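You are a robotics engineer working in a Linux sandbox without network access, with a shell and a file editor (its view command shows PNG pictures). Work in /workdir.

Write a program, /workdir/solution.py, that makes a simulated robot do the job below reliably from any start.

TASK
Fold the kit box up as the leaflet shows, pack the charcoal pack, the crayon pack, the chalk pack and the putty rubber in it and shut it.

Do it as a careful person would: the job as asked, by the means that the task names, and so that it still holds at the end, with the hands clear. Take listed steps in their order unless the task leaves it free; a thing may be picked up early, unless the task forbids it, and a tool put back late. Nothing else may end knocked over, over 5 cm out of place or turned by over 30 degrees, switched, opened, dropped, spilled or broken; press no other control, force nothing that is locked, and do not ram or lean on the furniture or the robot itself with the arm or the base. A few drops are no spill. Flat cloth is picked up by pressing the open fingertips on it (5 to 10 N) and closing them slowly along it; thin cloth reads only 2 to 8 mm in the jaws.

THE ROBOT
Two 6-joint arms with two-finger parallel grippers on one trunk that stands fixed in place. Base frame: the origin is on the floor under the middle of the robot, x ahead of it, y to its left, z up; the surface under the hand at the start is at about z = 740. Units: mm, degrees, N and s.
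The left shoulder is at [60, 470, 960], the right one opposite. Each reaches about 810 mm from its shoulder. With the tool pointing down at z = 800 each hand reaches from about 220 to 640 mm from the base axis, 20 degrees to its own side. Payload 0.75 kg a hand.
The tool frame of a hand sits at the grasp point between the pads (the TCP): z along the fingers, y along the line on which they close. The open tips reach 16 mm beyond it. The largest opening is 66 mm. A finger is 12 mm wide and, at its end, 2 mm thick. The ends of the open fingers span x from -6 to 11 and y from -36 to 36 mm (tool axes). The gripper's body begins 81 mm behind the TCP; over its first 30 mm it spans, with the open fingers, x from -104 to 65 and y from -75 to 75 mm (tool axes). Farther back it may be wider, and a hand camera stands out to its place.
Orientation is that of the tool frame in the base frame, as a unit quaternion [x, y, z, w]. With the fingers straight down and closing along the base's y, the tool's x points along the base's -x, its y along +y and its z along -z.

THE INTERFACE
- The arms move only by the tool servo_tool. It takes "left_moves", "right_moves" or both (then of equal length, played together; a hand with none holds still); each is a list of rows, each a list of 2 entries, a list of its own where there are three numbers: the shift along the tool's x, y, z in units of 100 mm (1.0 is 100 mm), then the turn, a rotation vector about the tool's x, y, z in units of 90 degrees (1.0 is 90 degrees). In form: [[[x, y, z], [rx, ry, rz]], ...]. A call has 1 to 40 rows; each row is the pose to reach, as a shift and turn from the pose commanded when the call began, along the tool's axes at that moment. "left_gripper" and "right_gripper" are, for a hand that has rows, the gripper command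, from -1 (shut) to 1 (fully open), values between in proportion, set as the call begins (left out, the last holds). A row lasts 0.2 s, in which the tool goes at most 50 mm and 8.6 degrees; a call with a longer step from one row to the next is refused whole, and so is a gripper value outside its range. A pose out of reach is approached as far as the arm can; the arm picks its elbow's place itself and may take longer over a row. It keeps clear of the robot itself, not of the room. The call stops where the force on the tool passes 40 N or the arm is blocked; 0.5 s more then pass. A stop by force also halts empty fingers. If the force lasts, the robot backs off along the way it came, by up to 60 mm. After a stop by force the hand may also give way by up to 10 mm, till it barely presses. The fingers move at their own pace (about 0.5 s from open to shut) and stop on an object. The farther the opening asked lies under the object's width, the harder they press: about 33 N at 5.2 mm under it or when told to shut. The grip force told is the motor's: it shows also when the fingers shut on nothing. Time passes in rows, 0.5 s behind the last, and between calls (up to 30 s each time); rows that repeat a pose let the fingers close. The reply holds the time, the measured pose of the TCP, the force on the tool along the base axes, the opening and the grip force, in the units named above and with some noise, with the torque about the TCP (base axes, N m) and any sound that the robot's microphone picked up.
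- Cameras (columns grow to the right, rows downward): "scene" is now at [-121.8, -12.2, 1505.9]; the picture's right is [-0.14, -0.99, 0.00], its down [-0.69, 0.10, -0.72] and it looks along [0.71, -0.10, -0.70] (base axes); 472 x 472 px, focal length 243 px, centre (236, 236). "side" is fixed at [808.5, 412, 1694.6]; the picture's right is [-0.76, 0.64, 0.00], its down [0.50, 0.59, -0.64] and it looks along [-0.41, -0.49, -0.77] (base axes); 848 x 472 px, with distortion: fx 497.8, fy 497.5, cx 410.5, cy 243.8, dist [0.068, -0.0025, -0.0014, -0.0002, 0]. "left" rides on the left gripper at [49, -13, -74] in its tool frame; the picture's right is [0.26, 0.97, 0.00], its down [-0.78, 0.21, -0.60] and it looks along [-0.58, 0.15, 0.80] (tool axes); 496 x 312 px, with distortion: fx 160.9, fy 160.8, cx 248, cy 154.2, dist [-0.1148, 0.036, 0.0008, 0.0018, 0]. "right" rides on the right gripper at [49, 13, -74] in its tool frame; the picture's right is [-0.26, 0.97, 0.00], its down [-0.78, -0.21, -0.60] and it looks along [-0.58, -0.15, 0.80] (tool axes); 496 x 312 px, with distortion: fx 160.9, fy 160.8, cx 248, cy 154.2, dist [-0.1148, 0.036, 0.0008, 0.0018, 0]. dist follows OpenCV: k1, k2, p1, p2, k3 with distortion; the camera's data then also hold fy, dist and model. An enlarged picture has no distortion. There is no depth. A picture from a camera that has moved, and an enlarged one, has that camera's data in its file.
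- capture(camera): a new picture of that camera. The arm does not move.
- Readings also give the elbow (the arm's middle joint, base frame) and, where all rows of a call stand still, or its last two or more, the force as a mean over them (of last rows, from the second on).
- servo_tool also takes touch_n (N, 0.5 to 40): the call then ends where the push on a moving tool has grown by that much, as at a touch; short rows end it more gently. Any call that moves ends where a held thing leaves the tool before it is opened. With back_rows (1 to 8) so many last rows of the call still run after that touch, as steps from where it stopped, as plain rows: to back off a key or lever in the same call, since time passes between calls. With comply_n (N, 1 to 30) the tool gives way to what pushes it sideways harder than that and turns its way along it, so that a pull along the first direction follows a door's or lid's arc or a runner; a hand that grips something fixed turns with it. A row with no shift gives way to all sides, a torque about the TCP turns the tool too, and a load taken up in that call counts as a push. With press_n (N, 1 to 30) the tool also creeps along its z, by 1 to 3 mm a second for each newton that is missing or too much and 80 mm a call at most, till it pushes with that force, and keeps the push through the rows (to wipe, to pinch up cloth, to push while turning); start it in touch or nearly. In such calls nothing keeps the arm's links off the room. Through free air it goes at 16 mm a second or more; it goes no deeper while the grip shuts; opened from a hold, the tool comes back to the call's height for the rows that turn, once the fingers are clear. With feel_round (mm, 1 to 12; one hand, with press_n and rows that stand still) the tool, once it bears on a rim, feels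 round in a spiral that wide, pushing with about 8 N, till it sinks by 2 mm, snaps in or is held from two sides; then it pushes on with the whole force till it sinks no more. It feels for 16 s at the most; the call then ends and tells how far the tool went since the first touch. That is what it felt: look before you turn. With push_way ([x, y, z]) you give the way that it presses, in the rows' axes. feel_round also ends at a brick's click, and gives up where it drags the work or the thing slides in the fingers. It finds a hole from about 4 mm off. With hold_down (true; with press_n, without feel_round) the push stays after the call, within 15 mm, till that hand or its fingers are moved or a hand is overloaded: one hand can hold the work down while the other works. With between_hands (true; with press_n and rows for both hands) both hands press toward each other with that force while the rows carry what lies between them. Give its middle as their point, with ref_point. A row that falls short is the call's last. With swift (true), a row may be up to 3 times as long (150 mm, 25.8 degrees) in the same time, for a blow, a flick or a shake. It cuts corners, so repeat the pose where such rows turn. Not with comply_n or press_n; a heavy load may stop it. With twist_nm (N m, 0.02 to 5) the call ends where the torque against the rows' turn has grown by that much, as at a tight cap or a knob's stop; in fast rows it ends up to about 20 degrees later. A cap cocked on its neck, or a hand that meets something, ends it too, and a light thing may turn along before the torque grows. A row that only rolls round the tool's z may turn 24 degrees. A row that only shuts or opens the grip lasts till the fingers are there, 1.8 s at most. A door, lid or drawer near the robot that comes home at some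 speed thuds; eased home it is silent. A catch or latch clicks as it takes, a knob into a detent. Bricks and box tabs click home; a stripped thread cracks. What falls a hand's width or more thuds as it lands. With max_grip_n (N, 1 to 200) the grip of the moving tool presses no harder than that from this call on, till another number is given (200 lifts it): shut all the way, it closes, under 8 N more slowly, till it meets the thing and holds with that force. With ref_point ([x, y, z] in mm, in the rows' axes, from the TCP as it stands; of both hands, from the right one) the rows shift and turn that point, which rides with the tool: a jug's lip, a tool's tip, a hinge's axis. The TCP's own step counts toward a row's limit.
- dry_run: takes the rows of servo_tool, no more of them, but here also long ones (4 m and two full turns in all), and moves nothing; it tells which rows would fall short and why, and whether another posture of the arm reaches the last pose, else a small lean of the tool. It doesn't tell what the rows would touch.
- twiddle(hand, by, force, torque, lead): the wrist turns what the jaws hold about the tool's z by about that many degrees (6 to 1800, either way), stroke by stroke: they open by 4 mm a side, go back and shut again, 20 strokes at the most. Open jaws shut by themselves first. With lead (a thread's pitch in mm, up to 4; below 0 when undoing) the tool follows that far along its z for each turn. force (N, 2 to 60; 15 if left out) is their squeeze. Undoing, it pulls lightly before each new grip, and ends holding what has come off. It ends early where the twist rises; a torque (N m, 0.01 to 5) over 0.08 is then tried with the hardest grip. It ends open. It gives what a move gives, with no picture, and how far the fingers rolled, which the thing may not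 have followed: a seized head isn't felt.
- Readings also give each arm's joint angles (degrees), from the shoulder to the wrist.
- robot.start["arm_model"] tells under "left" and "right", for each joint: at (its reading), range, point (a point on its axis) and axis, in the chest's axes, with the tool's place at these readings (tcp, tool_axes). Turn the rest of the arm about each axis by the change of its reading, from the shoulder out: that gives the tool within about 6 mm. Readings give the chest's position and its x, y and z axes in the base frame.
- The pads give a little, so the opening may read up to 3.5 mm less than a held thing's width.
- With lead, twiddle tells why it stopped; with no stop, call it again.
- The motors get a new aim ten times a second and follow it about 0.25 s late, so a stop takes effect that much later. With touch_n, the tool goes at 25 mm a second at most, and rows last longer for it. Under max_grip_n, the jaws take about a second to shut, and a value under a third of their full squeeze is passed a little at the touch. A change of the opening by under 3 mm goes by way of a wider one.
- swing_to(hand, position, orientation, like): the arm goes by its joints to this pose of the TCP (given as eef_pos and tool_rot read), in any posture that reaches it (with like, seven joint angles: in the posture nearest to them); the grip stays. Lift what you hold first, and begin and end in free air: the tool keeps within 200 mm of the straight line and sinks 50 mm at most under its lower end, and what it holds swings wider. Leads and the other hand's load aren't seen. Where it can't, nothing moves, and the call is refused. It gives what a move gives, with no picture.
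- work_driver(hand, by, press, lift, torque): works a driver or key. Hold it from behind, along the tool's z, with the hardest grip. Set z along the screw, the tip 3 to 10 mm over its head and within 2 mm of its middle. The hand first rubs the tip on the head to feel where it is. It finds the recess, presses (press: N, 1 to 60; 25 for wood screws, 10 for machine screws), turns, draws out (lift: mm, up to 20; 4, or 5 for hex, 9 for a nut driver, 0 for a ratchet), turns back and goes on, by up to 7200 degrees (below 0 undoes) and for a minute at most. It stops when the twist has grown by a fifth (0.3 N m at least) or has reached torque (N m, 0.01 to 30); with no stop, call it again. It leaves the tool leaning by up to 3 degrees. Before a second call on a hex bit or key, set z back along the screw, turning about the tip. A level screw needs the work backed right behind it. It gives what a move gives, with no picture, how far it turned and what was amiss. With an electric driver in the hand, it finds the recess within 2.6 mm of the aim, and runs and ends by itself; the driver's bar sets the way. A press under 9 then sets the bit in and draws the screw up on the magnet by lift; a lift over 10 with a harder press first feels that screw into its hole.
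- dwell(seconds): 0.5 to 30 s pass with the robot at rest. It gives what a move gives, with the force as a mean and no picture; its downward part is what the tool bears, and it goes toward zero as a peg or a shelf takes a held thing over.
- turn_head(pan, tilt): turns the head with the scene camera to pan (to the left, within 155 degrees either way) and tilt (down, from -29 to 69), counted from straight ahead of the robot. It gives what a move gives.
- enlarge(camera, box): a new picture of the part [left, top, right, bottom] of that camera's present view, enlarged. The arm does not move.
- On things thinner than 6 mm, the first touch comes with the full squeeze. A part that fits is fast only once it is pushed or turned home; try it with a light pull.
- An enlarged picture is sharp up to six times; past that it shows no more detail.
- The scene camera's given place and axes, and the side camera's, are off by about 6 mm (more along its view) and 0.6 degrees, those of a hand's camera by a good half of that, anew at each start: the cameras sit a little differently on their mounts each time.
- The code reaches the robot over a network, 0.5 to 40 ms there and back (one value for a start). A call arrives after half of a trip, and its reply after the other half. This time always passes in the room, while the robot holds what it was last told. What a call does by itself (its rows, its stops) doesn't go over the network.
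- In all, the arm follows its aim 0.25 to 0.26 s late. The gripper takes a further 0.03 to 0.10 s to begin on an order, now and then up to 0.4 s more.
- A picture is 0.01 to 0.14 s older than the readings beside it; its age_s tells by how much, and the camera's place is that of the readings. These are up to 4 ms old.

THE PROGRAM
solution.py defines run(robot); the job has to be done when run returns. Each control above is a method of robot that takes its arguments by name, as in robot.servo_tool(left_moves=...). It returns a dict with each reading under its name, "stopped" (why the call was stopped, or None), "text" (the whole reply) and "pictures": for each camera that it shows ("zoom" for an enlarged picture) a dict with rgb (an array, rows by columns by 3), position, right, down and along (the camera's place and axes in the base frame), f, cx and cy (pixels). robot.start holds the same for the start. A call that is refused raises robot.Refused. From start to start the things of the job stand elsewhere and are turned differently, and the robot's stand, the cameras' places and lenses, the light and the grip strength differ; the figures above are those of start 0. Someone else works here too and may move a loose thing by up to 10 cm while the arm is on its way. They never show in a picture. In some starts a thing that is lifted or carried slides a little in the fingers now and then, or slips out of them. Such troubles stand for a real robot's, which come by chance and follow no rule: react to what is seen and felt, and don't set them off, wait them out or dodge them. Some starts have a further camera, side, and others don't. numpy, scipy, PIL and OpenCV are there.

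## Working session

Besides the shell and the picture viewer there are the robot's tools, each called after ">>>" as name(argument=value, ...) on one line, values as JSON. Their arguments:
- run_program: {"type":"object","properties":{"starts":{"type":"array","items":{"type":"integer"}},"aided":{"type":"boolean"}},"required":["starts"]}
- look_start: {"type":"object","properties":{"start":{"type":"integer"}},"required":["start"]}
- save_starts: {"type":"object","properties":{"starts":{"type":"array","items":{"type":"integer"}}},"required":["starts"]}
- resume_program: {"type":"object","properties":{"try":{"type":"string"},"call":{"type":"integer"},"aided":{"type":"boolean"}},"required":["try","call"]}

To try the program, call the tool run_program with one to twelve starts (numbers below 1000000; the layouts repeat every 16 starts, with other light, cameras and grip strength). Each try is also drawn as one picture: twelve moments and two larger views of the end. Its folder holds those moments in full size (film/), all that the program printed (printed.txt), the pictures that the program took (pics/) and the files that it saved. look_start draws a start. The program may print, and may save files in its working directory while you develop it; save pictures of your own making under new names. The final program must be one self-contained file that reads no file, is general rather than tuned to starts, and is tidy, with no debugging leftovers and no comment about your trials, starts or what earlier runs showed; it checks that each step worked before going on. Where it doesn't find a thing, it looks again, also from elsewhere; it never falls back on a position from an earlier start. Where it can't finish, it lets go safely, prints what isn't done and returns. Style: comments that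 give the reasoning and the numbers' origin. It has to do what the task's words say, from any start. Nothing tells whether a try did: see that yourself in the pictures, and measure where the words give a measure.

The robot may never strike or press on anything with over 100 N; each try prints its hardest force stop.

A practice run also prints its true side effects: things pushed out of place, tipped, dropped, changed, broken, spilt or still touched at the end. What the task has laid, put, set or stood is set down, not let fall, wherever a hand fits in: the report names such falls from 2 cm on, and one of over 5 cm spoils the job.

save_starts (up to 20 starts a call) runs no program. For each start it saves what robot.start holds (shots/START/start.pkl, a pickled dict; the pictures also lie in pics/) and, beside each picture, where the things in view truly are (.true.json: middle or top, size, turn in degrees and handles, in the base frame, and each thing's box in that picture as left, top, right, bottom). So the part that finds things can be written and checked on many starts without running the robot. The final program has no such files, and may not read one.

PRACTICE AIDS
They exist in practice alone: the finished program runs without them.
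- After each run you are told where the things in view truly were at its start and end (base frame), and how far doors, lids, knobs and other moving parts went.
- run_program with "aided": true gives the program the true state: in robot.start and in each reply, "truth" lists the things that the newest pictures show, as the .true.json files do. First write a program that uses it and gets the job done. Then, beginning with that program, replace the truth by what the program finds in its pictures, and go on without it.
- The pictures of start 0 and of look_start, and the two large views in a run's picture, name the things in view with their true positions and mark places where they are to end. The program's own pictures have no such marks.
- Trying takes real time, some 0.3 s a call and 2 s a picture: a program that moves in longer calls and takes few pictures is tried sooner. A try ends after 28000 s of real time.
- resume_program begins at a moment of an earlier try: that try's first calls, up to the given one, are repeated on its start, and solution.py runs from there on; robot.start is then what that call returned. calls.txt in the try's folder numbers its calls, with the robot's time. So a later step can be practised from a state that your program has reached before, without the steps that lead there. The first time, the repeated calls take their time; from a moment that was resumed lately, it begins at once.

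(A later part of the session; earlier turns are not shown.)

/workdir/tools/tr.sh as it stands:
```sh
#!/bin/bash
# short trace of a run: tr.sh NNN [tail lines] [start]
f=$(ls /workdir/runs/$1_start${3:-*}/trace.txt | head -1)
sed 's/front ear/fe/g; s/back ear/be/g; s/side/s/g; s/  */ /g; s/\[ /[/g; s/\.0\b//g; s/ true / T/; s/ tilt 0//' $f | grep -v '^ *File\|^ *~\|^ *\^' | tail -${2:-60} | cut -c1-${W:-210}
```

```bash
cd /workdir && cat src/b_card.py; cat tools/dev.py tools/ld.py tools/relook.py
```

```text
# ---------------------------------------------------------------------------------------------------- the blank
# Box axes: the origin lies on the table under the middle of the base, v runs toward the lid, u across.
# The outlines were measured on pictures of the flat blank.
HALF = 1.5                                           # half the card's thickness


def mirrored(outline):
    return [(-u, v) for u, v in outline[::-1]]


def both_halves(outline):
    return outline + mirrored(outline)


SIDE = [(96.5, -98.5), (149.6, -98.5), (149.6, 98.5), (96.5, 98.5)]
BACK_EAR = [(100.2, 98.2), (147.9, 98.2), (147.9, 138.2), (137.9, 157.9), (100.2, 157.9)]
FRONT_EAR = [(u, -v) for u, v in BACK_EAR[::-1]]
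WING = [(91.9, 160), (102, 162.1), (110.3, 168.2), (119.4, 178.1), (127.7, 191.3), (137, 208.7), (137, 323.5),
        (91.9, 340.5)]
# name: (panel that it hangs on, a point of its crease, way from the crease to its free edge, outline)
PANELS = {
    'base': (None, None, None, both_halves([(96.5, -101.5), (96.5, 101.5)])),
    'side+': ('base', (96.5, 0), (1, 0), SIDE),
    'side-': ('base', (-96.5, 0), (-1, 0), mirrored(SIDE)),
    'front ear+': ('side+', (124, -98.2), (0, -1), FRONT_EAR),
    'front ear-': ('side-', (-124, -98.2), (0, -1), mirrored(FRONT_EAR)),
    'back ear+': ('side+', (124, 98.2), (0, 1), BACK_EAR),
    'back ear-': ('side-', (-124, 98.2), (0, 1), mirrored(BACK_EAR)),
    'front': ('base', (0, -101.5), (0, -1), both_halves([(97.9, -154.6), (97.9, -101.5)])),
    'top': ('front', (0, -154.6), (0, -1), both_halves([(93.7, -161.4), (93.7, -154.6)])),
    'inner': ('top', (0, -161.4), (0, -1), both_halves(
        [(34.6, -213), (36.8, -216), (68.4, -216), (70.3, -213), (90.5, -213), (93.7, -161.4)])),
    'back': ('base', (0, 101.5), (0, 1), both_halves([(96.5, 101.5), (96.5, 154.6)])),
    'lid': ('back', (0, 154.6), (0, 1), both_halves([(91.9, 154.6), (91.9, 347.6)])),
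    'wing+': ('lid', (91.9, 266), (1, 0), WING),
    'wing-': ('lid', (-91.9, 266), (-1, 0), mirrored(WING)),
    'flap': ('lid', (0, 347.6), (0, 1), both_halves([(86.5, 347.6), (75.5, 392.6)])),
}
NAMES = list(PANELS)
CREASES = NAMES[1:]


def edge_points():
    """Points every 5 mm round all panels: their panel's number, flat position and outward direction."""
    found = []
    for i, (_, _, _, outline) in enumerate(PANELS.values()):
        corners = np.array(outline, float)
        for a, b in zip(corners, np.roll(corners, -1, 0)):
            count, along = int(np.linalg.norm(b - a) / 5), unit(b - a)
            found += [[i, *(a + (b - a) * (j + .5) / count), 0, along[1], -along[0], 0] for j in range(count)]
    found = np.array(found)
    return found[:, 0].astype(int), found[:, 1:4], found[:, 4:]


def half_planes(outline):
    """Outward directions and distances of the sides of an outline's hull, repeated to make eight of them."""
    hull = cv2.convexHull(np.float32(outline))[:, 0].astype(float)
    along = np.roll(hull, -1, 0) - hull
    outward = np.c_[along[:, 1], -along[:, 0]] / np.linalg.norm(along, axis=1)[:, None]
    return np.resize(outward, (8, 2)).T, np.resize(np.sum(outward * hull, 1), (1, 8))


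def hangs_on(name, crease):
    return name is not None and (name == crease or hangs_on(PANELS[name][0], crease))


EDGE_PANEL, EDGE_POINT, EDGE_OUTWARD = edge_points()
ALONG = np.abs(EDGE_OUTWARD[:, 0]) > .7              # the points on edges that run along the blank
OUTWARD, LIMIT = (np.array(part) for part in zip(*(half_planes(panel[3]) for panel in PANELS.values())))
MOVED_BY = np.array([[hangs_on(name, crease) for crease in CREASES] for name in NAMES])


class Box:
    """The blank at some place with its creases at some angles (0 flat, 90 as in the shut box)."""

    def __init__(self, x, y, yaw, angles):
        self.origin, self.yaw, self.axes = np.array([x, y, TABLE]), yaw, about_z(yaw)
        self.angles = {name: angles.get(name, 0.) for name in CREASES}
        # For each panel, rotation and shift from flat box coordinates to the base frame.
        self.frames = {'base': (self.axes, self.origin + HALF * UP)}
        for name in CREASES:
            parent, point, (du, dv), _ = PANELS[name]
            fold, point = turn(np.array([dv, -du, 0]) * self.angles[name]), np.r_[point, 0.]
            R, t = self.frames[parent]
            self.frames[name] = R @ fold, t + R @ (point - fold @ point)
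        self.turns, self.shifts = (np.array(part) for part in zip(*self.frames.values()))

    def but(self, angles):
        return Box(*self.origin[:2], self.yaw, {**self.angles, **angles})

    def toward(self, goal, share):
        """The box as it is, slid by a share of the way to another place."""
        return Box(*(self.origin + share * (goal.origin - self.origin))[:2],
                   self.yaw + share * wrap(goal.yaw - self.yaw), self.angles)

    def at(self, u, v, z=0.):
        return self.origin + self.axes @ [u, v, z]

    def way(self, u, v, z=0.):
        return self.axes @ [u, v, z]

    def local(self, point):
        return (point - self.origin) @ self.axes

    def on(self, name, u, v, z=0.):
        """Where the point of a panel now is that lies at (u, v), z over the card's middle, in the flat blank."""
        R, t = self.frames[name]
        return t + R @ [u, v, z]

    def crease(self, name):
        """A point of the crease, the way in which the panel runs when flat, and the way in which it folds."""
        parent, point, way, _ = PANELS[name]
        R = self.frames[parent][0]
        return self.on(parent, *point), R @ np.r_[way, 0.], R[:, 2]

    def edges(self):
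        """The edge points with their outward directions and their panels' normals."""
        R, t = self.turns[EDGE_PANEL], self.shifts[EDGE_PANEL]
        return np.einsum('nij,nj->ni', R, EDGE_POINT) + t, np.einsum('nij,nj->ni', R, EDGE_OUTWARD), R[:, :, 2]

    def first_hit(self, eye, rays):
        """For each ray, the multiple of its length at which it first meets a panel (infinite if it meets none)."""
        start, ways = (eye - self.shifts[:, None]) @ self.turns, rays @ self.turns
        far = -start[..., 2] / np.where(np.abs(ways[..., 2]) < 1e-9, 1e-9, ways[..., 2])
        inside = np.all((start[..., :2] + far[..., None] * ways[..., :2]) @ OUTWARD < LIMIT, 2)
        return np.min(np.where(inside & (far > 0), far, np.inf), 0)

    def gaps(self, spheres):
        """Gaps between the panels (rows) and spheres (columns)."""
        flat = (spheres[0] - self.shifts[:, None]) @ self.turns
        beside = np.maximum(np.max(flat[..., :2] @ OUTWARD - LIMIT, 2), 0)
        return np.hypot(beside, flat[..., 2]) - spheres[1] - HALF



# ---------------------------------------------------------------------------------------------------- the packs
PACKS = {'charcoal pack': (135, 36, 18), 'crayon pack': (98, 52, 17), 'chalk pack': (86, 44, 20),
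         'putty rubber': (46, 40, 18)}


class Pack:
    """A pack that lies flat, with the middle of its underside at a point and its long side along yaw."""

    def __init__(self, name, origin, yaw):
        self.name, self.size = name, np.array(PACKS[name], float)
        self.origin, self.yaw, self.axes = np.array(origin, float), yaw, about_z(yaw)

    def at(self, shares):
        """Points given in shares of length and width (from the middle) and of height."""
        return self.origin + (np.array(shares) * self.size) @ self.axes.T

    def corners(self):
        return self.at(list(product((-.5, .5), (-.5, .5), (0, 1))))

    def spheres(self):
        """Spheres as high as the pack, all round its rim."""
        inside = .5 - self.size[2] / 2 / self.size[:2]
        centres = self.at(list(product(np.linspace(-1, 1, 7) * inside[0], (-inside[1], inside[1]), [.5])))
        return centres, np.full(len(centres), self.size[2] / 2)

    def gaps(self, spheres):
        beyond = np.abs((spheres[0] - self.at([0, 0, .5])) @ self.axes) - self.size / 2
        return np.linalg.norm(np.maximum(beyond, 0), axis=1) - spheres[1]
# ---- development only
import pickle, time, os, sys, glob, traceback
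np.set_printoptions(precision=1, suppress=True, linewidth=200)
TRUE_NAMES = {'side+': 'right side', 'side-': 'left side', 'front ear+': 'right front ear', 'front ear-': 'left front ear',
              'back ear+': 'right back ear', 'back ear-': 'left back ear', 'front': 'front wall', 'top': 'wall top',
              'inner': 'inner wall', 'back': 'back wall', 'lid': 'lid', 'wing+': 'right lid wing', 'wing-': 'left lid wing', 'flap': 'lid flap'}
FIX = False
PEEK = False


def enc(o):
    if isinstance(o, (Pose, Load)): return ('@nt', type(o).__name__, [enc(x) for x in o])
    if isinstance(o, Hand): return ('@o', 'Hand', enc({k: v for k, v in o.__dict__.items() if k != 'known'}))
    if isinstance(o, View): return ('@o', 'View', enc({k: v for k, v in o.__dict__.items() if k not in ('rgb', 'colours', 'source')}))
    if isinstance(o, Estimate): return ('@o', 'Estimate', dict(state=o.state, cov=o.cov, built=(None, None)))
    if isinstance(o, (Pack, Box)): return ('@o', type(o).__name__, o.__dict__)
    if type(o) is dict: return {k: enc(v) for k, v in o.items()}
    if type(o) in (list, tuple): return type(o)(enc(v) for v in o)
    return o


def dec(o):
    if type(o) is tuple and len(o) == 3 and isinstance(o[0], str) and o[0] == '@nt': return globals()[o[1]](*[dec(x) for x in o[2]])
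    if type(o) is tuple and len(o) == 3 and isinstance(o[0], str) and o[0] == '@o':
        c = globals()[o[1]]; x = c.__new__(c); x.__dict__.update(dec(o[2])); return x
    if type(o) is dict: return {k: dec(v) for k, v in o.items()}
    if type(o) in (list, tuple): return type(o)(dec(v) for v in o)
    return o


def pack_view(v):
    return (v.camera, dict({k: x for k, x in v.source.items() if k != 'rgb'}, png=cv2.imencode('.png', v.source['rgb'])[1]), v.joints, v.spheres, v.tint)


def unpack_view(r):
    return View(r[0], dict(r[1], rgb=cv2.imdecode(r[1]['png'], 1)), r[2], r[3], r[4])


class Dev(Job):
    def __init__(s, robot, resume=None):
        s.n = 0; s.truth = {}; s.t = 0; s.marks = {}; s.side = None; s.grasp = {}
        super().__init__(robot) if not resume else None
        if resume:
            run, mark = resume
            d = pickle.load(open(f'/workdir/runs/{run}/marks.pkl', 'rb'))
            s.marks = {k: v for k, v in d.items() if k <= mark}
            s.__dict__.update(dec(pickle.loads(d[mark]))); s.robot = robot; s.n = mark; s.step = None
            for h in s.hands: h.known = s.known
        else:
            s.heed(robot.start)
            c = robot.start.get('pictures', {}).get('side')
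            if c: s.side = dict({k: np.array(v) for k, v in c.items() if k != 'rgb'}, shape=c['rgb'].shape[:2])
        s.t0 = time.time()

    def mark(s, text=''):
        s.marks[s.n] = pickle.dumps(enc({k: v for k, v in s.__dict__.items() if k not in ('robot', 'marks', 't0', 'step')}))
        pickle.dump(s.marks, open('marks.pkl', 'wb'))
        print(f'== {s.n} t={s.t:.0f} real={time.time()-s.t0:.0f} {text}')

    def heed(s, r):
        s.t = r.get('t', s.t); s.grasp = {k: r.get(k + '_grasp_force', s.grasp.get(k)) for k in ('left', 'right')}
        for t in r.get('truth') or []: s.truth[t['name']] = dict(t, n=s.n)
        extra = [l for l in r['text'].split('\n') if not l.startswith(('t:', 'left_', 'right_', 'chest', 'head', 'stops so')) and 'joints allow' not in l and l.strip()]
        if extra and s.n and not r.get('pictures') and not r.get('stopped'): print('TEXT', s.n, extra)
        if r.get('stopped'): print('STOP', s.n, r['stopped'], [f.name + ':%d' % f.lineno for f in traceback.extract_stack()[-7:-2]])

    def call(s, control, **kw):
        s.n += 1
        try: r = super().call(control, **kw)
        except Trouble as e:
            print('REFUSED', s.n, control, str(e)[:150]); raise
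        s.heed(r); return r

    def view_of(s, camera, picture):
        v = super().view_of(camera, picture); v.n = s.n; v.source = picture; return v

    def record(s, kind, views, **more):
        pickle.dump(dict(n=s.n, truth=dict(s.truth), views=[pack_view(v) for v in views], first=views[0].n, **more), open(f'{kind}{s.n:04d}.pkl', 'wb'))

    def update(s, views, reaches, guesses=None):
        before = s.known.state.copy(), s.known.cov.copy()
        ok = super().update(views, reaches, guesses)
        s.record('look', views, state=before[0], cov=before[1], reaches=reaches, guesses=guesses, after=s.known.state.copy(), ok=ok)
        s.compare('look' if ok else 'LOOK FAILED', views[0].n - 1, ok); return ok

    def true_angle(s, name):
        t = s.truth.get('kit box ' + TRUE_NAMES[name]); return t and (t['now'], t['n'])

    def compare(s, text, since=0, ok=True):
        b = s.known.box; t = s.truth.get('kit box'); out = f'[{s.n}] {text} {b.origin[:2].round()} {b.yaw:.0f}'
        if t:
            out += f" err {(b.origin - t['centre'])[:2]} {wrap(b.yaw - t['yaw']):.1f}" + (f" TILT {t['tilt']}" if t['tilt'] else '')
        last = s.__dict__.setdefault('last_angles', {})
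        for k in CREASES:
            a = s.true_angle(k); a = a[0] if a and a[1] >= since else None; e = b.angles[k]
            if a is None:
                if abs(e - last.get(k, 0)) > 2.5: out += f' | {k} {e:.0f}/?'; last[k] = e
            elif abs(e - a) > 3 or abs(a - last.get(k, 0)) > 2:
                out += f' | {k} {e:.0f}/{a:.0f}'; last[k] = a
                if FIX and ok and abs(e - a) > (3 if abs(a) < 12 and 'ear' not in k else 7): s.known.set_crease(k, a, 2); out += ' FIX'
        print(out)

    def confirm(s, hand):
        fit, got = s.known.fit, []
        def spy(views, *a):
            r = fit(views, *a); got.append((views, r)); return r
        s.known.fit = spy
        try: super().confirm(hand)
        except Trouble:
            s.record('confirm', got[0][0], state=s.known.state.copy(), cov=s.known.cov.copy()); raise
        finally:
            del s.known.fit
            if got:
                state, _, wanted, fitting = got[0][1]
                moved = np.linalg.norm(box_of(state).edges()[0] - s.known.box.edges()[0], axis=1).max()
                print(f'[{s.n}] confirm {moved:.1f}', *['%d/%d' % (f[fitting].sum(), f[wanted].sum()) for f in (ALONG, ~ALONG)])

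    def pack_error(s, p):
        t = s.truth.get(p.name)
        return f"{p.name[:4]} {p.origin[:2].round()}" + (f" err {(p.origin - t['centre'])[:2]} {wrap(p.yaw - t['yaw'], 180):.0f} z {t['centre'][2]} tilt {t['tilt']}" + ('' if t['n'] > s.n - 3 else ' old') if t else '')

    def measure(s, hand, pack):
        try:
            found = super().measure(hand, pack); print(f'[{s.n}] measure', s.pack_error(found)); return found
        except Trouble:
            print(f'[{s.n}] MEASURE FAILED', s.pack_error(pack)); raise
        finally:
            s.record('pack', [s.last_view[hand.name]], state=s.known.state.copy(), pack=enc(pack))

    def calibrate(s):
        super().calibrate()
        print('table', s.table, 'leaflet', s.leaflet and (s.leaflet[0][:2], s.leaflet[1][:2] * 57), *[s.pack_error(p) for p in s.packs.values()], sep='\n  ')

    def drag(s, goal):
        print(f'drag to {goal.origin[:2]} {goal.yaw:.0f}'); super().drag(goal)

    def take(s, steps):
        s.mark(', '.join(step.name for step in steps)); return super().take(steps)

    def withdraw(s):
        print(f'[{s.n}] withdraw'); s.peek(s.known.box.at(0, 50), 260); super().withdraw()

    def peek(s, point, half=90):
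        c = s.side
        try:
            if c is None: return s.close_up(np.array([point - half, point + half]))
            d = point - c['position']; z = d @ c['along']; u = c['cx'] + c['f'] * (d @ c['right']) / z; v = c['cy'] + c['f'] * (d @ c['down']) / z
            k = c['f'] * half / z; H, W = c['shape']
            s.call('enlarge', camera='side', box=[int(max(0, u - k * W / H)), int(max(0, v - k)), int(min(W, u + k * W / H)), int(min(H, v + k))])
        except Trouble: pass

    def trace(s, hand, text, name=None, picture=False):
        b = s.known.box; now = hand.now; extra = ''
        if picture or PEEK:
            s.peek(now.p)
            for k in ([name] if isinstance(name, str) else name or []):
                a = s.true_angle(k); extra += f' {k}={a[0]:.{1 if k in FRONT else 0}f}' if a and a[1] == s.n else ''
            t = s.truth.get('kit box')
            if t and t['n'] == s.n and t['tilt']: extra += f" tilt {t['tilt']}"
        print(f'[{s.n}] {hand.name[0]} {text}: e', ((now.p - hand.aim.p) @ b.axes).round(), 'F', (hand.force @ b.axes).round(), f'w {hand.width:.1f} g {s.grasp[hand.name]:.0f}' + extra)


def quiet(f):
    """keeps the reply short: the print-out goes to a file"""
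    def run(robot):
        out = sys.stdout; sys.stdout = open('trace.txt', 'w', buffering=1)
        try: f(robot)
        except BaseException:
            tb = traceback.format_exc(); print(tb); sys.stdout = out; print(tb[-100:])
        sys.stdout = out
    return run
exec(open('/workdir/tools/load.py').read())
exec(open('/workdir/tools/dev.py').read())
def at_mark(run, mark):
    class R: pass
    return Dev(R(), (run, mark))
# re-run recorded looks with the present vision code: relook.py out.pkl run...
exec(open('/workdir/tools/ld.py').read())
import glob,sys
res=[]
for run in sys.argv[2:]:
    for f in sorted(glob.glob(f'/workdir/runs/{run}/look*.pkl')):
        d=pickle.load(open(f,'rb')); views=[unpack_view(v) for v in d['views']]
        w=Watcher.__new__(Watcher); w.known=Estimate(); w.known.state,w.known.cov=d['state'].copy(),d['cov'].copy()
        got=[]; fit=w.known.fit
        w.known.fit=lambda *a:(got.append(fit(*a)),got[-1])[1]
        ok=Watcher.update(w,views,d['reaches'],d['guesses']); st,_,wanted,fitting=got[-1]
        share=min(fa[fitting].sum()/max(1,fa[wanted].sum()) for fa in (ALONG,~ALONG))
        T=d['truth']; tr=np.array([T.get('kit box '+TRUE_NAMES[k],{}).get('now',np.nan) if T.get('kit box '+TRUE_NAMES[k],{}).get('n',0)>=d['first']-1 else np.nan for k in CREASES])
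        res.append((run,d['n'],ok,d['ok'],share,st[CREASE_AT:]-tr,d['after'][CREASE_AT:]-tr,np.abs(st[BOX_AT:CREASE_AT]-d['after'][BOX_AT:CREASE_AT])))
    r=[x for x in res if x[0]==run]; new=np.abs([x[5] for x in r]); old=np.abs([x[6] for x in r])
    print(run,'ok',sum(x[2] for x in r),sum(x[3] for x in r),len(r),'share min %.2f med %.2f'%(min(x[4] for x in r),np.median([x[4] for x in r])),'rms %.2f %.2f'%(np.sqrt(np.nanmean(np.minimum(new,10)**2)),np.sqrt(np.nanmean(np.minimum(old,10)**2))),'>4:',np.sum(new>4),np.sum(old>4),flush=True)
pickle.dump(res,open(sys.argv[1],'wb'))
```

```bash
cd /workdir && for f in runs/0[67]*_start*/trace.txt; do n=$(grep -c '^==.*roll the front' $f); if [ $n -gt 1 ]; then echo "$f $n: $(grep 'upright' $f | sed 's/.*front=/f=/; s/ front ear.*//' | tr '\n' ';' | cut -c1-200)"; fi; done; echo; grep -h 'STOP.*passed its limit' runs/07[5-8]_start*/trace.txt | sed 's/STOP [0-9]* stopped in row [0-9]* //; s/: the force on.*measured one//; s/:[0-9]*//g' | sort | uniq -c | sort -rn | head -20; ls runs | tail -60 | tr '\n' ' '
```

```text
runs/072_start400/trace.txt 7: 
runs/072_start401/trace.txt 3: 
runs/072_start403/trace.txt 7: 
runs/072_start406/trace.txt 7: 
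runs/072_start407/trace.txt 6: 
runs/072_start413/trace.txt 7: 
runs/072_start414/trace.txt 7: 
runs/077_start418/trace.txt 2: f=90.5 top=5.9 inner=15.9;f=78.0 top=60.7 inner=61.0;
runs/078_start440/trace.txt 2: f=90.5 top=4.9 inner=10.3;f=75.9 top=58.8 inner=58.4;
runs/078_start447/trace.txt 9: f=90.5 top=5.2 inner=10.5;f=71.3 top=56.8 inner=62.1;f=77.8 top=55.7 inner=55.8;f=74.4 top=56.7 inner=57.7;f=64.7 top=54.0 inner=64.9;f=75.6 top=58.0 inner=58.6;f=75.0 top=49.6 inner=68.5;f=79.7 top=4

      6 (left hand) ['roll', 'roll_front', 'follow', 'held_move', 'move_together']
      3 (right hand) ['take', 'take', 'shut_lid', 'held_move', 'move_together']
      3 (right hand) ['roll', 'roll_front', 'seat_front', 'held_move', 'move_together']
      3 (left hand) ['take', 'take', 'crack', 'move', 'move_together']
      3 (left hand) ['shut_lid_again', 'tuck_lid', 'tuck_lid', 'move', 'move_together']
      2 (right hand) ['take', 'take', 'crack', 'move', 'move_together']
      2 (left hand) ['take', 'take', 'raise_front', 'held_move', 'move_together']
      2 (left hand) ['take', 'shut_lid_again', 'take_lid', 'move', 'move_together']
      1 (right hand) ['take', 'relocate', 'drag', 'drag', 'move_together']
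      1 (right hand) ['take', 'fold', 'fold_ear', 'held_move', 'move_together']
      1 (left hand) ['take', 'relocate', 'drag', 'drag', 'move_together']
      1 (left hand) ['shut_lid', 'tuck_lid', 'tuck_lid', 'move', 'move_together']
048_start4 049_start4 050_start4 051_start4 052_start4 053_start4 054_start4 055_start4 056_start4 057_start4 058_start4 059_start4 060_start4 061_start4 062_start4 063_start4 064_start4 065_start4 066_start4 067_start4 068_start4 069_start4 070_start4 071_start4 072_start400 072_start401 072_start403 072_start405 072_start406 072_start407 072_start413 072_start414 073_start400 074_start400 075_start400 076_start400 077_start418 077_start419 077_start420 077_start422 077_start424 077_start425 077_start426 077_start427 077_start428 077_start429 077_start431 077_start432 078_start433 078_start434 078_start435 078_start436 078_start437 078_start438 078_start439 078_start440 078_start442 078_start446 078_start447 078_start448 
```

```bash
cd /workdir && cat src/h_packs.py; sed -n 1,162p src/a_geom.py | grep -v '^$' | head -120
```

```text
# ---------------------------------------------------------------------------------------------------- packing
# Where the blank and the low-leaning hands pass while it is folded, with its front toward +y: x and y from, to.
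WORK_ZONE = np.array([(190, 635, -390, 270), (275, 560, 270, 350), (335, 505, 350, 390)])
# The rows of packs lie across the box, 11 mm apart for a fingertip, and keep clear of the wings (|u| < 79).  For each
# row its width, and for each pack in it its middle toward the robot and its yaw.  The rubber is gripped along its row,
# so it goes in first, and lies near the robot, where the hand need not lean over the ears.
ROWS = [(36, {'charcoal pack': (0, 0)}), (52, {'crayon pack': (12, 0)}),
        (46, {'putty rubber': (43, 90), 'chalk pack': (-30, 0)})]


def carried(pose, pack, goal):
    """The pose that is to the pack at the goal as this one is to the pack here."""
    R = goal.axes @ pack.axes.T
    return Pose(goal.origin + R @ (pose.p - pack.origin), R @ pose.R)


class Packer(Closer):

    def seek(self, name):
        """Looks for a pack with the scene camera, and then with the hands', also where the plate or the box hide it."""
        self.overview()
        box = self.known.box
        spots = [(hand, np.array([x, y * hand.side, TABLE])) for x, y in
                 ((215, 420), (215, 200), (560, 480), (600, 200), (380, 560), (300, 50)) for hand in self.hands]
        for hand, spot in spots + [(hand, box.at(0, 0)) for hand in self.hands]:
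            if name in self.packs:
                return
            self.park(self.other(hand))
            for pose in self.viewpoints(hand, [spot], 1):
                self.travel(hand, pose, OPEN, height=85)
                self.note_packs(self.picture(hand.name), [name])
        if name not in self.packs:
            raise Trouble('the %s is not to be seen' % name)

    def plan_carry(self, pack, goals, box):
        """The grip across a pack that also lets the hand lay it down at one of the goals (pack, cost), either way round."""
        plans = []
        for hand, axis, flip, lean, off in product(self.hands, (1, 0), (1, -1), (0, 10, -10, 20, -20, 32, -32), (0, .18, -.18)):
            tip = pack.origin + off * pack.size[1 - axis] * pack.axes[:, 1 - axis] + (4 + 5.5 * abs(sind(lean))) * UP
            take = tip_at(tip, tool_frame(-UP, flip * pack.axes[:, axis]) @ about_y(lean))
            if pack.size[axis] < OPEN - 10 and hand.margin(take) > 0:
                # In the box, the fingers have most room in the middle, between the ears.
                plans += [Plan(hand, [(take, box), (put, box)], pack.size[axis] + 6,
                               cost + abs(lean) / 5 + 10 * abs(off) + self.in_box(put.p) * abs(box.local(put.p)[0]) / 5, laid)
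                          for goal, cost in goals for laid in (goal, Pack(goal.name, goal.origin, goal.yaw + 180))
                          for put in [carried(take, pack, laid)]]
        return self.best(plans, [pack.name, 'base', 'lid', 'front', 'top', 'inner'][:6 if box.angles['front'] < 8 else 3])

    def measure(self, hand, pack):
        """Enters where the hand's camera shows a pack to be, near where it is thought to be."""
        view = self.picture(hand.name)
        found = fit_pack(view, view.pose(self.known.state), pack, self.known.box)
        if found is None:
            self.packs.pop(pack.name, None)
            raise Trouble('the %s is not where it was' % pack.name)
        self.packs[pack.name] = found
        return found

    def carry(self, name, goals):
        """Picks a pack up and lays it down at one of the goals."""
        for _ in range(3):
            pack = self.packs[name]
            plan = self.plan_carry(pack, goals, self.known.box)
            hand, take = plan.hand, plan.stations[0][0]
            self.make_room(plan)
            self.bring([(hand, hand.backed(take), OPEN)])
            found = self.measure(hand, pack)
            take = carried(take, pack, Pack(name, found.origin, pack.yaw + wrap(found.yaw - pack.yaw, 180)))
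            if np.linalg.norm(found.origin - pack.origin) < 12 and abs(wrap(found.yaw - pack.yaw, 180)) < 12:
                break
        else:
            raise Trouble('the %s does not stay where it is' % name)
        width = plan.opening - 6
        wide = max([opening for opening in np.minimum(width + np.array([12, 18, 26]), OPEN)
                    if self.room(hand.spheres(take, opening), touched=[name, 'base', 'lid']) > 0], default=plan.opening)
        self.move(hand, [shifted(take, 25 * UP)], wide)
        self.lower(hand, take)
        self.move(hand, [take] * 7, 0, max_grip_n=20)
        self.trace(hand, 'gripped ' + name)
        # Length and width of the nearly square rubber are easily mistaken, and either will do.
        width = min((size for size in pack.size[:2] if abs(size - width) < 10), key=lambda size: abs(size - 1.5 - hand.width))
        centres, radii = self.packs.pop(name).spheres()
        hand.load = Load(((centres - take.p) @ take.R, radii), width, take)
        self.set_down(hand, plan.stations[1][0])
        self.measure(hand, plan.make)

    def lower(self, hand, pose):
        """Goes down to a pose, and makes sure that nothing has held the hand up."""
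        self.move(hand, [pose] * 2, step=10)
        if hand.now.p[2] > pose.p[2] + 7:
            raise Trouble('the %s hand has met something' % hand.name)

    def check_load(self, hand):
        """The pads give by up to 3.5 mm."""
        if not -6 < hand.width - hand.load.width < 4:
            raise Trouble('the pack is not in the %s hand' % hand.name)

    def set_down(self, hand, put):
        """Carries the load, no higher than it must, and lays it down at a pose."""
        def above(pose):
            return hand.backed(pose) if self.in_box(pose.p) else hand.in_reach(shifted(pose, 35 * UP))

        self.check_load(hand)
        self.move(hand, [above(shifted(hand.aim, min(0, hand.load.taken.p[2] - hand.aim.p[2]) * UP))], step=14)
        self.check_load(hand)
        self.bring([(hand, above(put), None)])
        self.check_load(hand)
        if self.in_box(put.p):
            self.lower(hand, shifted(put, 40 * UP))                  # just below the walls' top
        self.lower(hand, shifted(put, 6 * UP))
        self.move(hand, [put._replace(push=-2 * UP)] * 2, step=3)
        self.trace(hand, 'laid')
        self.release(hand)

    def release(self, hand):
        hand.load = None
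        self.move(hand, [shifted(hand.aim, 0)] * 3, hand.width + 9, max_grip_n=200)
        self.move(hand, [shifted(hand.aim, 22 * UP), hand.backed(hand.aim)], step=14)
        self.move(hand, [hand.aim], OPEN)

    def in_box(self, point):
        return self.known.box.angles['side+'] > 45 and np.all(np.abs(self.known.box.local(point)[:2]) < 100)

    def intrusion(self, pack, goal):
        """How far a pack reaches into the work zone, or into the way by which the box is to slide to a goal."""
        box, (x, y, _) = self.known.box, pack.spheres()[0].T[..., None]
        y, (x0, x1, y0, y1) = y * np.sign(goal.way(0, -1)[1]), WORK_ZONE.T
        return max(np.max(np.min([x - x0, x1 - x, y - y0, y1 - y], 0)) + 9,
                   30 - min(np.min(box.toward(goal, k).gaps(pack.spheres())) for k in np.linspace(0, 1, 7)))

    def free_spots(self, name, goal):
        """The free spots on the table (pack, cost) that are most out of the way, near the pack and easy to reach."""
        here, (near, right, left), found = self.packs[name], self.table, []
        for x, y, yaw in product(range(260, 631, 37), range(-620, 621, 20), (0, 90)):
            pack = Pack(name, (x, y, TABLE), yaw)
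            spheres, corners = pack.spheres(), pack.corners()
            if (abs(y) > 280 and corners[:, 0].min() > max(near + 15, 225) and self.leaflet_gap(spheres) > 45
                    and right + 15 < corners[:, 1].min() and corners[:, 1].max() < left - 15
                    and all(np.min(other.gaps(spheres)) > 35 for other in self.packs.values() if other is not here)
                    and np.min(self.known.box.gaps(spheres)) > 30):
                reach = np.linalg.norm((pack.origin - shoulder(np.sign(y)))[:2])
                found.append((pack, max(self.intrusion(pack, goal), -15) / 2 + max(abs(reach - 400) - 110, 0) / 10
                              + np.linalg.norm(pack.origin - here.origin) / 80 + 30 * (y * here.origin[1] < 0)))
        return sorted(found, key=lambda spot: spot[1])[:10]

    def set_aside(self, name, goal):
        """Moves a pack to a free spot; one that no hand can grip is slid toward the middle of a hand's range."""
        spots, origin = self.free_spots(name, goal), self.packs[name].origin
        try:
            self.carry(name, spots)
        except NoPlan:
            self.slide(name, [70 * unit([400, 450 * hand.side, origin[2]] - origin) for hand in self.hands])

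    def slide(self, name, shifts):
        """Slides a pack under the shut fingertips, by the shift that is given for the hand that does it."""
        top, box = self.packs[name].at([0, 0, 1]), self.known.box
        plan = self.best([Plan(hand, [(shut_tip(top + k * shift, R), box) for k in (0, 1)], 0, cost)
                          for hand, shift in zip(self.hands, shifts)
                          for R, cost in leaning(hand, top, (0, 20, 35, 50), (0, 30, -30))], [name])
        hand, (start, end) = plan.hand, [pose for pose, _ in plan.stations]
        self.make_room(plan)
        self.bring([(hand, hand.backed(start), 0)])
        self.move(hand, [shifted(start, 8 * UP), start._replace(push=-8 * UP), end._replace(push=-8 * UP)], step=12)
        self.move(hand, [end, hand.backed(end)])
        del self.packs[name]

    def slots(self, box):
        """Where each pack is to lie; if it can be, each hand fills the row at its own end of the box."""
        if not self.stowed:
            charcoal, chalk = (box.local(self.packs[name].origin)[1] for name in ('charcoal pack', 'chalk pack'))
            self.rows = ROWS if charcoal < chalk else ROWS[::-1]
        # The first row leaves room for a finger behind the front wall.
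        slots, v, near = {}, -64, -np.sign(box.way(1, 0)[0])
        for width, row in self.rows:
            slots.update({name: Pack(name, box.at(near * u, v + width / 2, CARD_TOP), box.yaw + yaw)
                          for name, (u, yaw) in row.items()})
            v += width + 11
        return slots

    def stow(self, name):
        self.stowed.pop(name, None)
        self.carry(name, [(self.slots(self.known.box)[name], 0)])
        self.enter(self.packs[name])

    def enter(self, pack):
        """Counts a pack as stowed if it lies clear of where the wings and the flap come down."""
        box = self.known.box
        u, v, _ = box.local(pack.corners()).T
        if np.all((np.abs(u) < 79) & (v > -80) & (v < 102)):
            self.stowed[pack.name] = box.local(pack.origin), pack.yaw - box.yaw
"""Folds the kit box, packs the four packs in it and shuts it.
Lengths are in mm, angles in degrees, forces in N.  Positions are true ones in the base frame; the arms' readings
are corrected by a calibration that is made on the flat blank at the beginning.
"""
from collections import Counter, namedtuple
from copy import copy
from functools import partial
from itertools import product
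import cv2
import numpy as np
from scipy.spatial.transform import Rotation
TABLE = 740.
PLATE = 185., 838.                                   # x and z of the front edge of the plate that carries the arms
UP = np.array([0., 0., 1.])
class Trouble(Exception):
    """A step did not go as planned.  The hands withdraw and the step is planned anew from a fresh look."""
class NoWay(Trouble):
    """Something stands in a hand's way."""
class NoPlan(Trouble):
    """The hands cannot do a step where the things are now.  Nothing has moved."""
def unit(v):
    v = np.asarray(v, float)
    return v / np.linalg.norm(v)
def sind(a):
    return np.sin(np.radians(a))
def cosd(a):
    return np.cos(np.radians(a))
def wrap(a, period=360.):
    return (a + period / 2) % period - period / 2
def turn(vector):
    """Rotation matrix of a rotation vector in degrees."""
    return Rotation.from_rotvec(np.radians(vector)).as_matrix()
def turn_of(R):
    return np.degrees(Rotation.from_matrix(R).as_rotvec())
def about_y(a):
    c, s = cosd(a), sind(a)
    return np.array([[c, 0, s], [0, 1, 0], [-s, 0, c]])
def about_z(a):
    c, s = cosd(a), sind(a)
    return np.array([[c, -s, 0], [s, c, 0], [0, 0, 1]])
def tool_frame(z, y):
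    """Tool orientation with the fingers along z, closing as nearly along y as they can."""
    z = unit(z)
    y = unit(y - np.dot(y, z) * z)
    return np.column_stack([np.cross(y, z), y, z])
# ---------------------------------------------------------------------------------------------------- the arms
# Link lengths and joint ranges (less a little) are those of robot.start["arm_model"]; the wrist is kept off its
# straight, singular posture.  "side" is +1 for the left arm and -1 for the right one, whose rolling joints count
# the other way round.
UPPER_ARM = np.array([59.55, 0., 300.])
FOREARM = 300.
WRIST_TO_TCP = 199.7
JOINT_RANGE = np.array([[-172, 172], [-102, 68], [4, 176], [-150, 150], [10, 122], [-168, 168.]])
STIFFNESS = np.array([8., 5.2, 7.5, 1.8, 3.4, 1.])   # N m per degree by which a joint trails its command
def shoulder(side):
    return np.array([60., 470. * side, 960.])
def arm_chain(side, q):
    """TCP, tool orientation, and each joint's axis and a point on it."""
    A = about_z(-side * q[0])
    B = A @ about_y(q[1])
    C = B @ about_y(q[2])
    D = C @ about_z(-side * q[3])
    R = D @ about_y(q[4]) @ about_z(-side * q[5])
    s = shoulder(side)
    elbow = s + B @ UPPER_ARM
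    wrist = elbow + FOREARM * C[:, 2]
    axes = np.array([-side * UP, A[:, 1], A[:, 1], -side * C[:, 2], D[:, 1], -side * R[:, 2]])
    return wrist + WRIST_TO_TCP * R[:, 2], R, axes, np.array([s, s, elbow, wrist, wrist, wrist])
def arm_joints(side, p, R):
    """Joint angles for a pose with the wrist bent down, and their margin to the ends of range and reach."""
    w = p - WRIST_TO_TCP * R[:, 2] - shoulder(side)
    upper, kink = np.linalg.norm(UPPER_ARM), np.degrees(np.arctan2(UPPER_ARM[0], UPPER_ARM[2]))
    reach = np.linalg.norm(w)
    bend = np.degrees(np.arccos(np.clip((reach ** 2 - upper ** 2 - FOREARM ** 2) / (2 * upper * FOREARM), -1, 1)))
    pan = np.degrees(np.arctan2(w[1], w[0]))
    lift = np.degrees(np.arctan2(np.hypot(w[0], w[1]), w[2])
                      - np.arctan2(FOREARM * sind(bend), upper + FOREARM * cosd(bend)))
    M = (about_z(pan) @ about_y(lift + bend)).T @ R
    q = np.r_[-side * pan, lift - kink, bend + kink, np.degrees(
        [-side * np.arctan2(M[1, 2], M[0, 2]), np.arccos(np.clip(M[2, 2], -1, 1)),
         -side * np.arctan2(M[2, 1], -M[2, 0])])]
    # The last 10 mm of reach leave the elbow nearly straight; 3 mm of reach count as a degree.
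    return q, min(np.min(q - JOINT_RANGE[:, 0]), np.min(JOINT_RANGE[:, 1] - q), (596 - reach) / 3)
def joint_load(side, q):
    """Degrees by which gravity pulls each joint off its command, and half the play that its friction leaves.
    The factors (degrees per metre of lever) were fitted to readings against commands in free air.
    """
    _, R, axes, at = arm_chain(side, q)
    elbow, wrist = at[2], at[3]
    hand = wrist + 100 * R[:, 2]
    def lever(i, point):
        d = point - at[i]
        return (axes[i, 1] * d[0] - axes[i, 0] * d[1]) / 1000
    sag = np.array([0, .32 * lever(1, elbow) + 1.23 * lever(1, wrist) + 1.46 * lever(1, hand),
                    .28 * lever(2, wrist) + 1.07 * lever(2, hand), 4.3 * lever(3, hand), 2.1 * lever(4, hand), 0])
    return sag, np.array([.16, .28 + 1.7 * abs(lever(1, hand)), .42, .17, .28, .18])
def fingertip(y=0.):
    """Middle of a fingertip's end in the tool frame; y is half the opening, signed for the finger meant."""
    return np.array([2.5, y, 16.])
FINGER = ((2, 10, 6), (4, -8, 12), (8, -35, 19), (12, -65, 25))     # spheres: outward of the pad, along z, radius
def hand_spheres(side, p, R, opening):
    """Centres and radii of spheres that cover the gripper (the interface gives its size) and the forearm."""
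    y = opening / 2
    parts = np.array([[0, s * (y + d), z, r] for s in (1, -1) for d, z, r in FINGER]
                     + [[0, 50, -100, 27], [0, -50, -100, 27], [0, 0, -108, 38], [48, 0, -82, 22], [-76, 0, -108, 32],
                        [-42, 0, -118, 30], [0, 0, -155, 42], [0, 0, -200, 40]], float)
    at = arm_chain(side, arm_joints(side, p, R)[0])[3]
    forearm = [at[3] + (at[2] - at[3]) * k for k in (.2, .4, .6, .8, 1)]
    return np.vstack([p + parts[:, :3] @ R.T, forearm]), np.r_[parts[:, 3], [38] * 5]
def gap_between(a, b):
    """Gap between the spheres of two arms, less the 18 mm that the robot itself keeps between them."""
    return np.min(np.linalg.norm(a[0][:, None] - b[0], axis=2) - a[1][:, None] - b[1]) - 18
```

```bash
cd /workdir && for r in "077 418" "078 440"; do set -- $r; echo "## $r"; W=200 tools/tr.sh $1 2000 $2 | sed 's/ real=[0-9]*//' | awk '/roll the front/{f=1} /crack wing|crack flap/{f=0} f' | grep -v confirm | sed 's/ fe+=.*//' | cut -c1-150; done; echo; W=200 tools/tr.sh 078 2000 447 | sed 's/ real=[0-9]*//' | awk '/== 649 /{f=1} /== 944 /{f=0} f' | grep  'upright\|top by\|slid\|rolled\|low:\|pinched\|look' | sed 's/ fe+=.*//' | cut -c1-130 | head -36
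```

```text
## 077 418
== 494 t=975 roll the front
[503] l upright: e [-1. -2. -2.] F [8. -9. 1.] w 33.3 g 0 front=90.5 top=5.9 inner=15.9
[505] l top by 0: e [-1. -3. -3.] F [6. -4. 8.] w 27 g 2 front=88.6 top=91 inner=28.6
[507] l slid: e [2. -2. -5.] F [9. -5. 6.] w 46.2 g 0 front=87.9 top=96.7 inner=26.8
[509] l rolled: e [1. -2. -1.] F [9. -6. 6.] w 40 g 2 front=88.9 top=97.5 inner=62
[511] l low: e [1. -3. -2.] F [8. -6. 8.] w 39.9 g 1 front=88.9 top=96.6 inner=63.2
STOP 512 stopped in row 2 (right hand): the force on the tool passed its limit at 40 N (the readings are from after the stop); the commanded pose is n
roll the front: stopped in row 2 (right hand): the force on the tool passed its limit at 40 N (the readings are from after the stop); the commanded po
[512] withdraw
STOP 516 stopped in row 2 (left hand): the held thing left the tool; the commanded pose is now the measured one ['work:2285', 'withdraw:2436', 'withdr
[532] look [449. 37.] 181 err [6.6 1.9] -0.1 | s- 94/90 | be+ 90/86 | front 49/51 | top 57/54 | inner 54/56
== 532 t=1026 square the ss
[539] r squared: e [5. -2. 0.] F [11. 15. 3.] w 0 g 22 s+=92 s-=92
[540] l squared: e [-5. -1. 1.] F [-19. 10. -3.] w 0.1 g 26 s+=92 s-=92
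[551] look [448. 39.] 181 err [5.8 2.2] 0.2 | be+ 90/86
== 551 t=1066 roll the front
[560] l upright: e [-1. -5. -7.] F [7. -8. 5.] w 34.4 g 2 front=78 top=60.7 inner=61
STOP 561 stopped in row 12 (left hand): the held thing left the tool; the commanded pose is now the measured one ['roll:2099', 'roll_front:1642', 'fol
[563] l top by 0: e [3. -1. -6.] F [-13. 12. -1.] w 26.8 g 3 front=86.3 top=62.3 inner=83.4
[565] l slid: e [2. -3. -7.] F [7. -4. 3.] w 46.3 g 1 front=86.7 top=64.6 inner=83.2
[567] l rolled: e [3. -7. -9.] F [11. -8. 2.] w 40.2 g 1 front=88.9 top=78.1 inner=90.5
[569] l low: e [2. -8. -2.] F [15. -14. 17.] w 38.6 g 0 front=88.9 top=78.1 inner=90.2
[571] l pinched: e [1. -0. -2.] F [-10. 15. -3.] w 9.2 g 33 front=90.5 top=69.3 inner=110.7
[574] l one finger: e [1. -4. -0.] F [4. 7. 19.] w 25.5 g 4 front=89.9 top=73.4 inner=106.8
TEXT 575 ['heard: click, click']
[576] l stroked: e [2. -5. -1.] F [4. 7. 25.] w 24.9 g 2 front=89.6 top=82 inner=98.4
[590] look [445. 41.] 182 err [5.9 1.9] 0.2 | fe- 87/90 | be+ 90/86 | front 89/90 | top 73/82 | inner 100/98
== 590 t=1137 press the front
[597] l pressed: e [-0. -1. -3.] F [-4. 4. 23.] w 29.5 g 0 front=89.5 top=89.7 inner=89.5
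[607] look [444. 42.] 182 err [5.6 2.3] 0.4 | be+ 90/86 | top 87/90 | inner 90/89
## 078 440
== 429 t=889 roll the front
[438] l upright: e [-1. -1. 0.] F [6. -6. 2.] w 33.7 g 0 front=90.5 top=4.9 inner=10.3
[440] l top by 0: e [2. 1. -5.] F [6. -4. 10.] w 26.8 g 3 front=87.8 top=97.1 inner=21.5
[442] l slid: e [2. 1. -2.] F [8. -5. 6.] w 45.9 g 2 front=90.4 top=97 inner=21.2
[444] l rolled: e [0. 1. 1.] F [7. -2. 6.] w 40.9 g 2 front=90.4 top=97.8 inner=59.6
[446] l low: e [1. -0. -1.] F [4. -1. 10.] w 40.7 g 1 front=89.2 top=96.7 inner=62.3
STOP 447 stopped in row 1 (right hand): the force on the tool passed its limit at 40 N (the readings are from after the stop); the commanded pose is n
roll the front: stopped in row 1 (right hand): the force on the tool passed its limit at 40 N (the readings are from after the stop); the commanded po
[447] withdraw
[466] look [451. 47.] -180 err [-0.8 -6.1] -1.1 | s- 94/90 | fe- 84/87 | be+ 90/87 | front 51/52 | top 54/56 | inner 59/56
== 466 t=941 square the ss
[473] r squared: e [4. -1. 1.] F [10. 16. 3.] w 0 g 25 s+=92 s-=92
[474] l squared: e [-3. -3. -1.] F [-19. 10. -4.] w 0 g 25 s+=92 s-=92
[485] look [449. 48.] -179 err [-1.3 -5.6] -0.3 | fe- 84/89 | be+ 90/87 | top 52/55 | inner 60/56
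== 485 t=975 roll the front
[494] l upright: e [-3. -5. -4.] F [9. -6. 6.] w 34.5 g 2 front=75.9 top=58.8 inner=58.4
STOP 495 stopped in row 7 (left hand): the held thing left the tool; the commanded pose is now the measured one ['roll:2166', 'roll_front:1662', 'foll
[497] l top by 0: e [-0. 4. 1.] F [-1. 2. 14.] w 31.4 g 17 front=78.7 top=31 inner=94.8
[499] l top by 4: e [-0. 4. 1.] F [-2. 4. 17.] w 28.7 g 16 front=81.1 top=22.9 inner=105.5
[501] l top by 8: e [-0. 4. 1.] F [1. 6. 17.] w 27.6 g 14 front=81.8 top=26.4 inner=103.4
[503] l top by 8: e [0. 4. -0.] F [2. 5. 15.] w 27.7 g 12 front=82.1 top=30.6 inner=100.3
[505] l top by 8: e [0. 5. -1.] F [-0. 7. 14.] w 27.6 g 12 front=82.9 top=32.4 inner=100.3
[508] l slid: e [1. -2. -7.] F [7. -5. 4.] w 46.2 g 0 front=87.6 top=69 inner=84.6
[510] l rolled: e [2. -4. -8.] F [9. -5. 4.] w 41 g 2 front=89 top=76.7 inner=92.7
[512] l low: e [2. -5. -1.] F [13. -11. 15.] w 39.9 g 0 front=89 top=76.7 inner=92.6
[514] l pinched: e [4. 4. -1.] F [-12. 19. -3.] w 9.1 g 32 front=90.4 top=69 inner=111.1
[517] l one finger: e [3. 0. -0.] F [7. 7. 22.] w 25.3 g 4 front=89.8 top=76.6 inner=103.7
[519] l stroked: e [5. -1. -0.] F [12. 2. 24.] w 24.9 g 2 front=89.7 top=80.1 inner=100.3
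TEXT 520 ['heard: click, click']
[521] l stroked: e [3. -3. -0.] F [13. 0. 22.] w 24.9 g 2 front=89.7 top=80.4 inner=100
[535] look [447. 50.] -178 err [-0.6 -6. ] -0.9 | fe- 84/90 | front 89/90 | top 74/80 | inner 100/99
== 535 t=1064 press the front
[542] l pressed: e [-2. -0. -2.] F [-2. 2. 25.] w 30 g 0 front=89.5 top=90.3 inner=88.9
[552] look [446. 52.] -178 err [-1.4 -5.7] -0.7 | fe- 84/90 | be+ 90/87 | top 89/90 | inner 90/89

[658] l upright: e [-0. -5. -3.] F [7. -4. 3.] w 33.6 g 0 front=77.8 top=55.7 inner=55.8
STOP 659 stopped in row 9 (left hand): the held thing left the tool; the commanded pose is now the measured one ['roll:2166', 'rol
[661] l top by 0: e [1. -2. 2.] F [5. -3. 7.] w 34.3 g 23 front=72.8 top=24.1 inner=97.6
[681] look [422. 44.] -194 err [-3.2 4. ] 0.6 | fe- 82/89 | be+ 88/84 | top 48/44 | inner 51/56
[700] look [420. 43.] -194 err [-3.2 3.8] 0.7 | fe- 82/89 | be+ 88/84 | top 48/44 | inner 50/56
[709] l upright: e [-0. -5. -5.] F [4. -5. 1.] w 34 g 1 front=74.4 top=56.7 inner=57.7
STOP 710 stopped in row 4 (left hand): the held thing left the tool; the commanded pose is now the measured one ['roll:2166', 'rol
[712] l top by 0: e [-1. -2. 3.] F [6. -4. 8.] w 34 g 21 front=71.1 top=25.3 inner=95.9
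[732] look [421. 40.] -195 err [-3.1 3.5] 0.9 | fe- 82/89 | be+ 88/84 | top 62/52 | inner 45/56
[752] look [421. 38.] -196 err [-3.8 3.6] 0.4 | fe- 82/89 | be+ 88/84 | top 64/52 | inner 45/56
[761] l upright: e [-2. -11. -2.] F [9. -11. 9.] w 34.9 g 6 front=64.7 top=54 inner=64.9
[763] l top by 0: e [-2. -8. 7.] F [11. -10. 14.] w 30.2 g 10 front=69.5 top=30.8 inner=89.9
[783] look [423. 35.] -197 err [-3.8 3.2] 0.5 | fe- 82/89 | be+ 88/84 | front 48/52 | top 67/52 | inner 41/56
[799] look [423. 35.] -197 err [-3.7 3. ] 0.5 | fe- 82/89 | be+ 88/84 | top 64/52 | inner 38/56
[818] look [423. 33.] -197 err [-3.6 3.8] 1 | fe- 82/89 | be+ 88/84 | top 66/52 | inner 41/56
[827] l upright: e [-0. -6. -3.] F [6. -6. 2.] w 34.4 g 1 front=75.6 top=58 inner=58.6
STOP 828 stopped in row 8 (left hand): the held thing left the tool; the commanded pose is now the measured one ['roll:2166', 'rol
STOP 829 stopped in row 5 (left hand): the held thing left the tool; the commanded pose is now the measured one ['roll_front:1662'
[831] l top by 0: e [-2. -2. 5.] F [1. -3. 10.] w 26.3 g 2 front=78.5 top=56.8 inner=66.6
[833] l slid: e [-6. 2. 15.] F [15. -9. 26.] w 46.1 g 2 front=74.8 top=32.6 inner=90.1
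STOP 834 stopped in row 8 (left hand): the held thing left the tool; the commanded pose is now the measured one ['roll:2166', 'rol
[836] l rolled: e [3. -2. -7.] F [-8. 10. -7.] w 41 g 2 front=87 top=64.3 inner=85.6
[838] l low: e [3. -5. -2.] F [14. -6. 15.] w 39.5 g 0 front=87.3 top=63.9 inner=88
[840] l pinched: e [0. -7. -2.] F [-6. 4. -2.] w 10.3 g 28 front=90.5 top=68.3 inner=111.7
[863] look [427. 41.] -199 err [-3.3 3. ] 0.3 | fe- 82/88 | be+ 88/84 | top 53/45 | inner 59/64
[882] look [427. 39.] -199 err [-3.1 3.5] 0.8 | fe- 82/89 | be+ 88/84 | top 51/45 | inner 60/64
[891] l upright: e [1. -6. -5.] F [3. -4. -2.] w 34.2 g 1 front=75 top=49.6 inner=68.5
STOP 892 stopped in row 6 (left hand): the held thing left the tool; the commanded pose is now the measured one ['roll:2166', 'rol
[894] l top by 0: e [-2. -2. 6.] F [8. -6. 12.] w 26.6 g 5 front=75.2 top=34.2 inner=88.7
[896] l top by 2: e [-2. -2. 7.] F [2. -2. 8.] w 26.7 g 6 front=75.2 top=37.8 inner=84.9
[898] l top by 6: e [-2. -1. 7.] F [5. -0. 10.] w 26.8 g 6 front=75.3 top=38.3 inner=84.5
[900] l top by 8: e [-2. -1. 7.] F [4. -0. 12.] w 26.8 g 6 front=75.4 top=38.6 inner=84.3
[902] l top by 8: e [-2. -1. 7.] F [2. 1. 11.] w 26.8 g 5 front=75.6 top=38.6 inner=84.3
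[905] l slid: e [-8. 3. 19.] F [15. -7. 31.] w 46.7 g 2 front=73.9 top=25.9 inner=96.4
[925] look [427. 32.] -201 err [-3.3 3.3] 0.3 | fe- 82/89 | be+ 88/84 | top 49/43 | inner 60/65
[944] look [426. 31.] -201 err [-2.8 3.3] 1 | fe- 82/89 | be+ 88/84
```

```bash
cd /workdir && ls runs/078_start447 | grep -v 'look\|pack0' | head; sed -n '555,563p' runs/078_start447/calls.txt | cut -c1-300; ls runs/078_start447/pics | sed -n '1,8p'; grep -h 'STOP.*passed its limit' runs/07[78]_start*/trace.txt | grep -v 'lid\|follow' | sed 's/: the force on.*measured one//' | cut -c1-200
```

```text
calls.txt
confirm0787.pkl
film
film.png
marks.pkl
pics
printed.txt
solution.py
trace.txt
555 1196.7 s servo_tool
556 1196.7 s enlarge
557 1198.9 s servo_tool
558 1198.9 s enlarge
559 1200.5 s servo_tool
560 1200.5 s enlarge
561 1201.3 s servo_tool
562 1201.3 s enlarge
563 1202.7 s servo_tool
000_left.json
000_left.png
000_right.json
000_right.png
000_scene.json
000_scene.png
000_side.json
000_side.png
STOP 512 stopped in row 2 (right hand) ['roll:2099', 'roll_front:1655', 'seat_front:1665', 'held_move:1284', 'move_together:893']
STOP 596 stopped in row 5 (right hand) ['take:2433', 'take:2219', 'crack:1395', 'move:877', 'move_together:893']
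STOP 437 stopped in row 4 (left hand) ['take:2433', 'take:2219', 'raise_front:1587', 'held_move:1284', 'move_together:893']
STOP 1037 stopped in row 6 (left hand) ['take:2230', 'relocate:2202', 'drag:2430', 'drag:1320', 'move_together:893']
STOP 85 stopped in row 9 (right hand) ['take:2230', 'relocate:2202', 'drag:2430', 'drag:1320', 'move_together:893']
STOP 439 stopped in row 4 (left hand) ['take:2433', 'take:2219', 'raise_front:1587', 'held_move:1284', 'move_together:893']
STOP 539 stopped in row 13 (left hand) ['take:2517', 'take:2303', 'crack:1421', 'move:878', 'move_together:894']
STOP 614 stopped in row 2 (left hand) ['take:2517', 'take:2303', 'crack:1425', 'move:878', 'move_together:894']
STOP 78 stopped in row 2 (left hand) ['take:2517', 'take:2303', 'crack:1417', 'move:878', 'move_together:894']
STOP 314 stopped in row 15 (right hand) ['take:2303', 'fold:2134', 'fold_ear:1508', 'held_move:1285', 'move_together:894']
STOP 566 stopped in row 17 (right hand) ['take:2517', 'take:2303', 'crack:1421', 'move:878', 'move_together:894']
STOP 447 stopped in row 1 (right hand) ['roll:2166', 'roll_front:1675', 'seat_front:1685', 'held_move:1285', 'move_together:894']
STOP 561 stopped in row 2 (right hand) ['roll:2166', 'roll_front:1675', 'seat_front:1685', 'held_move:1285', 'move_together:894']
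```

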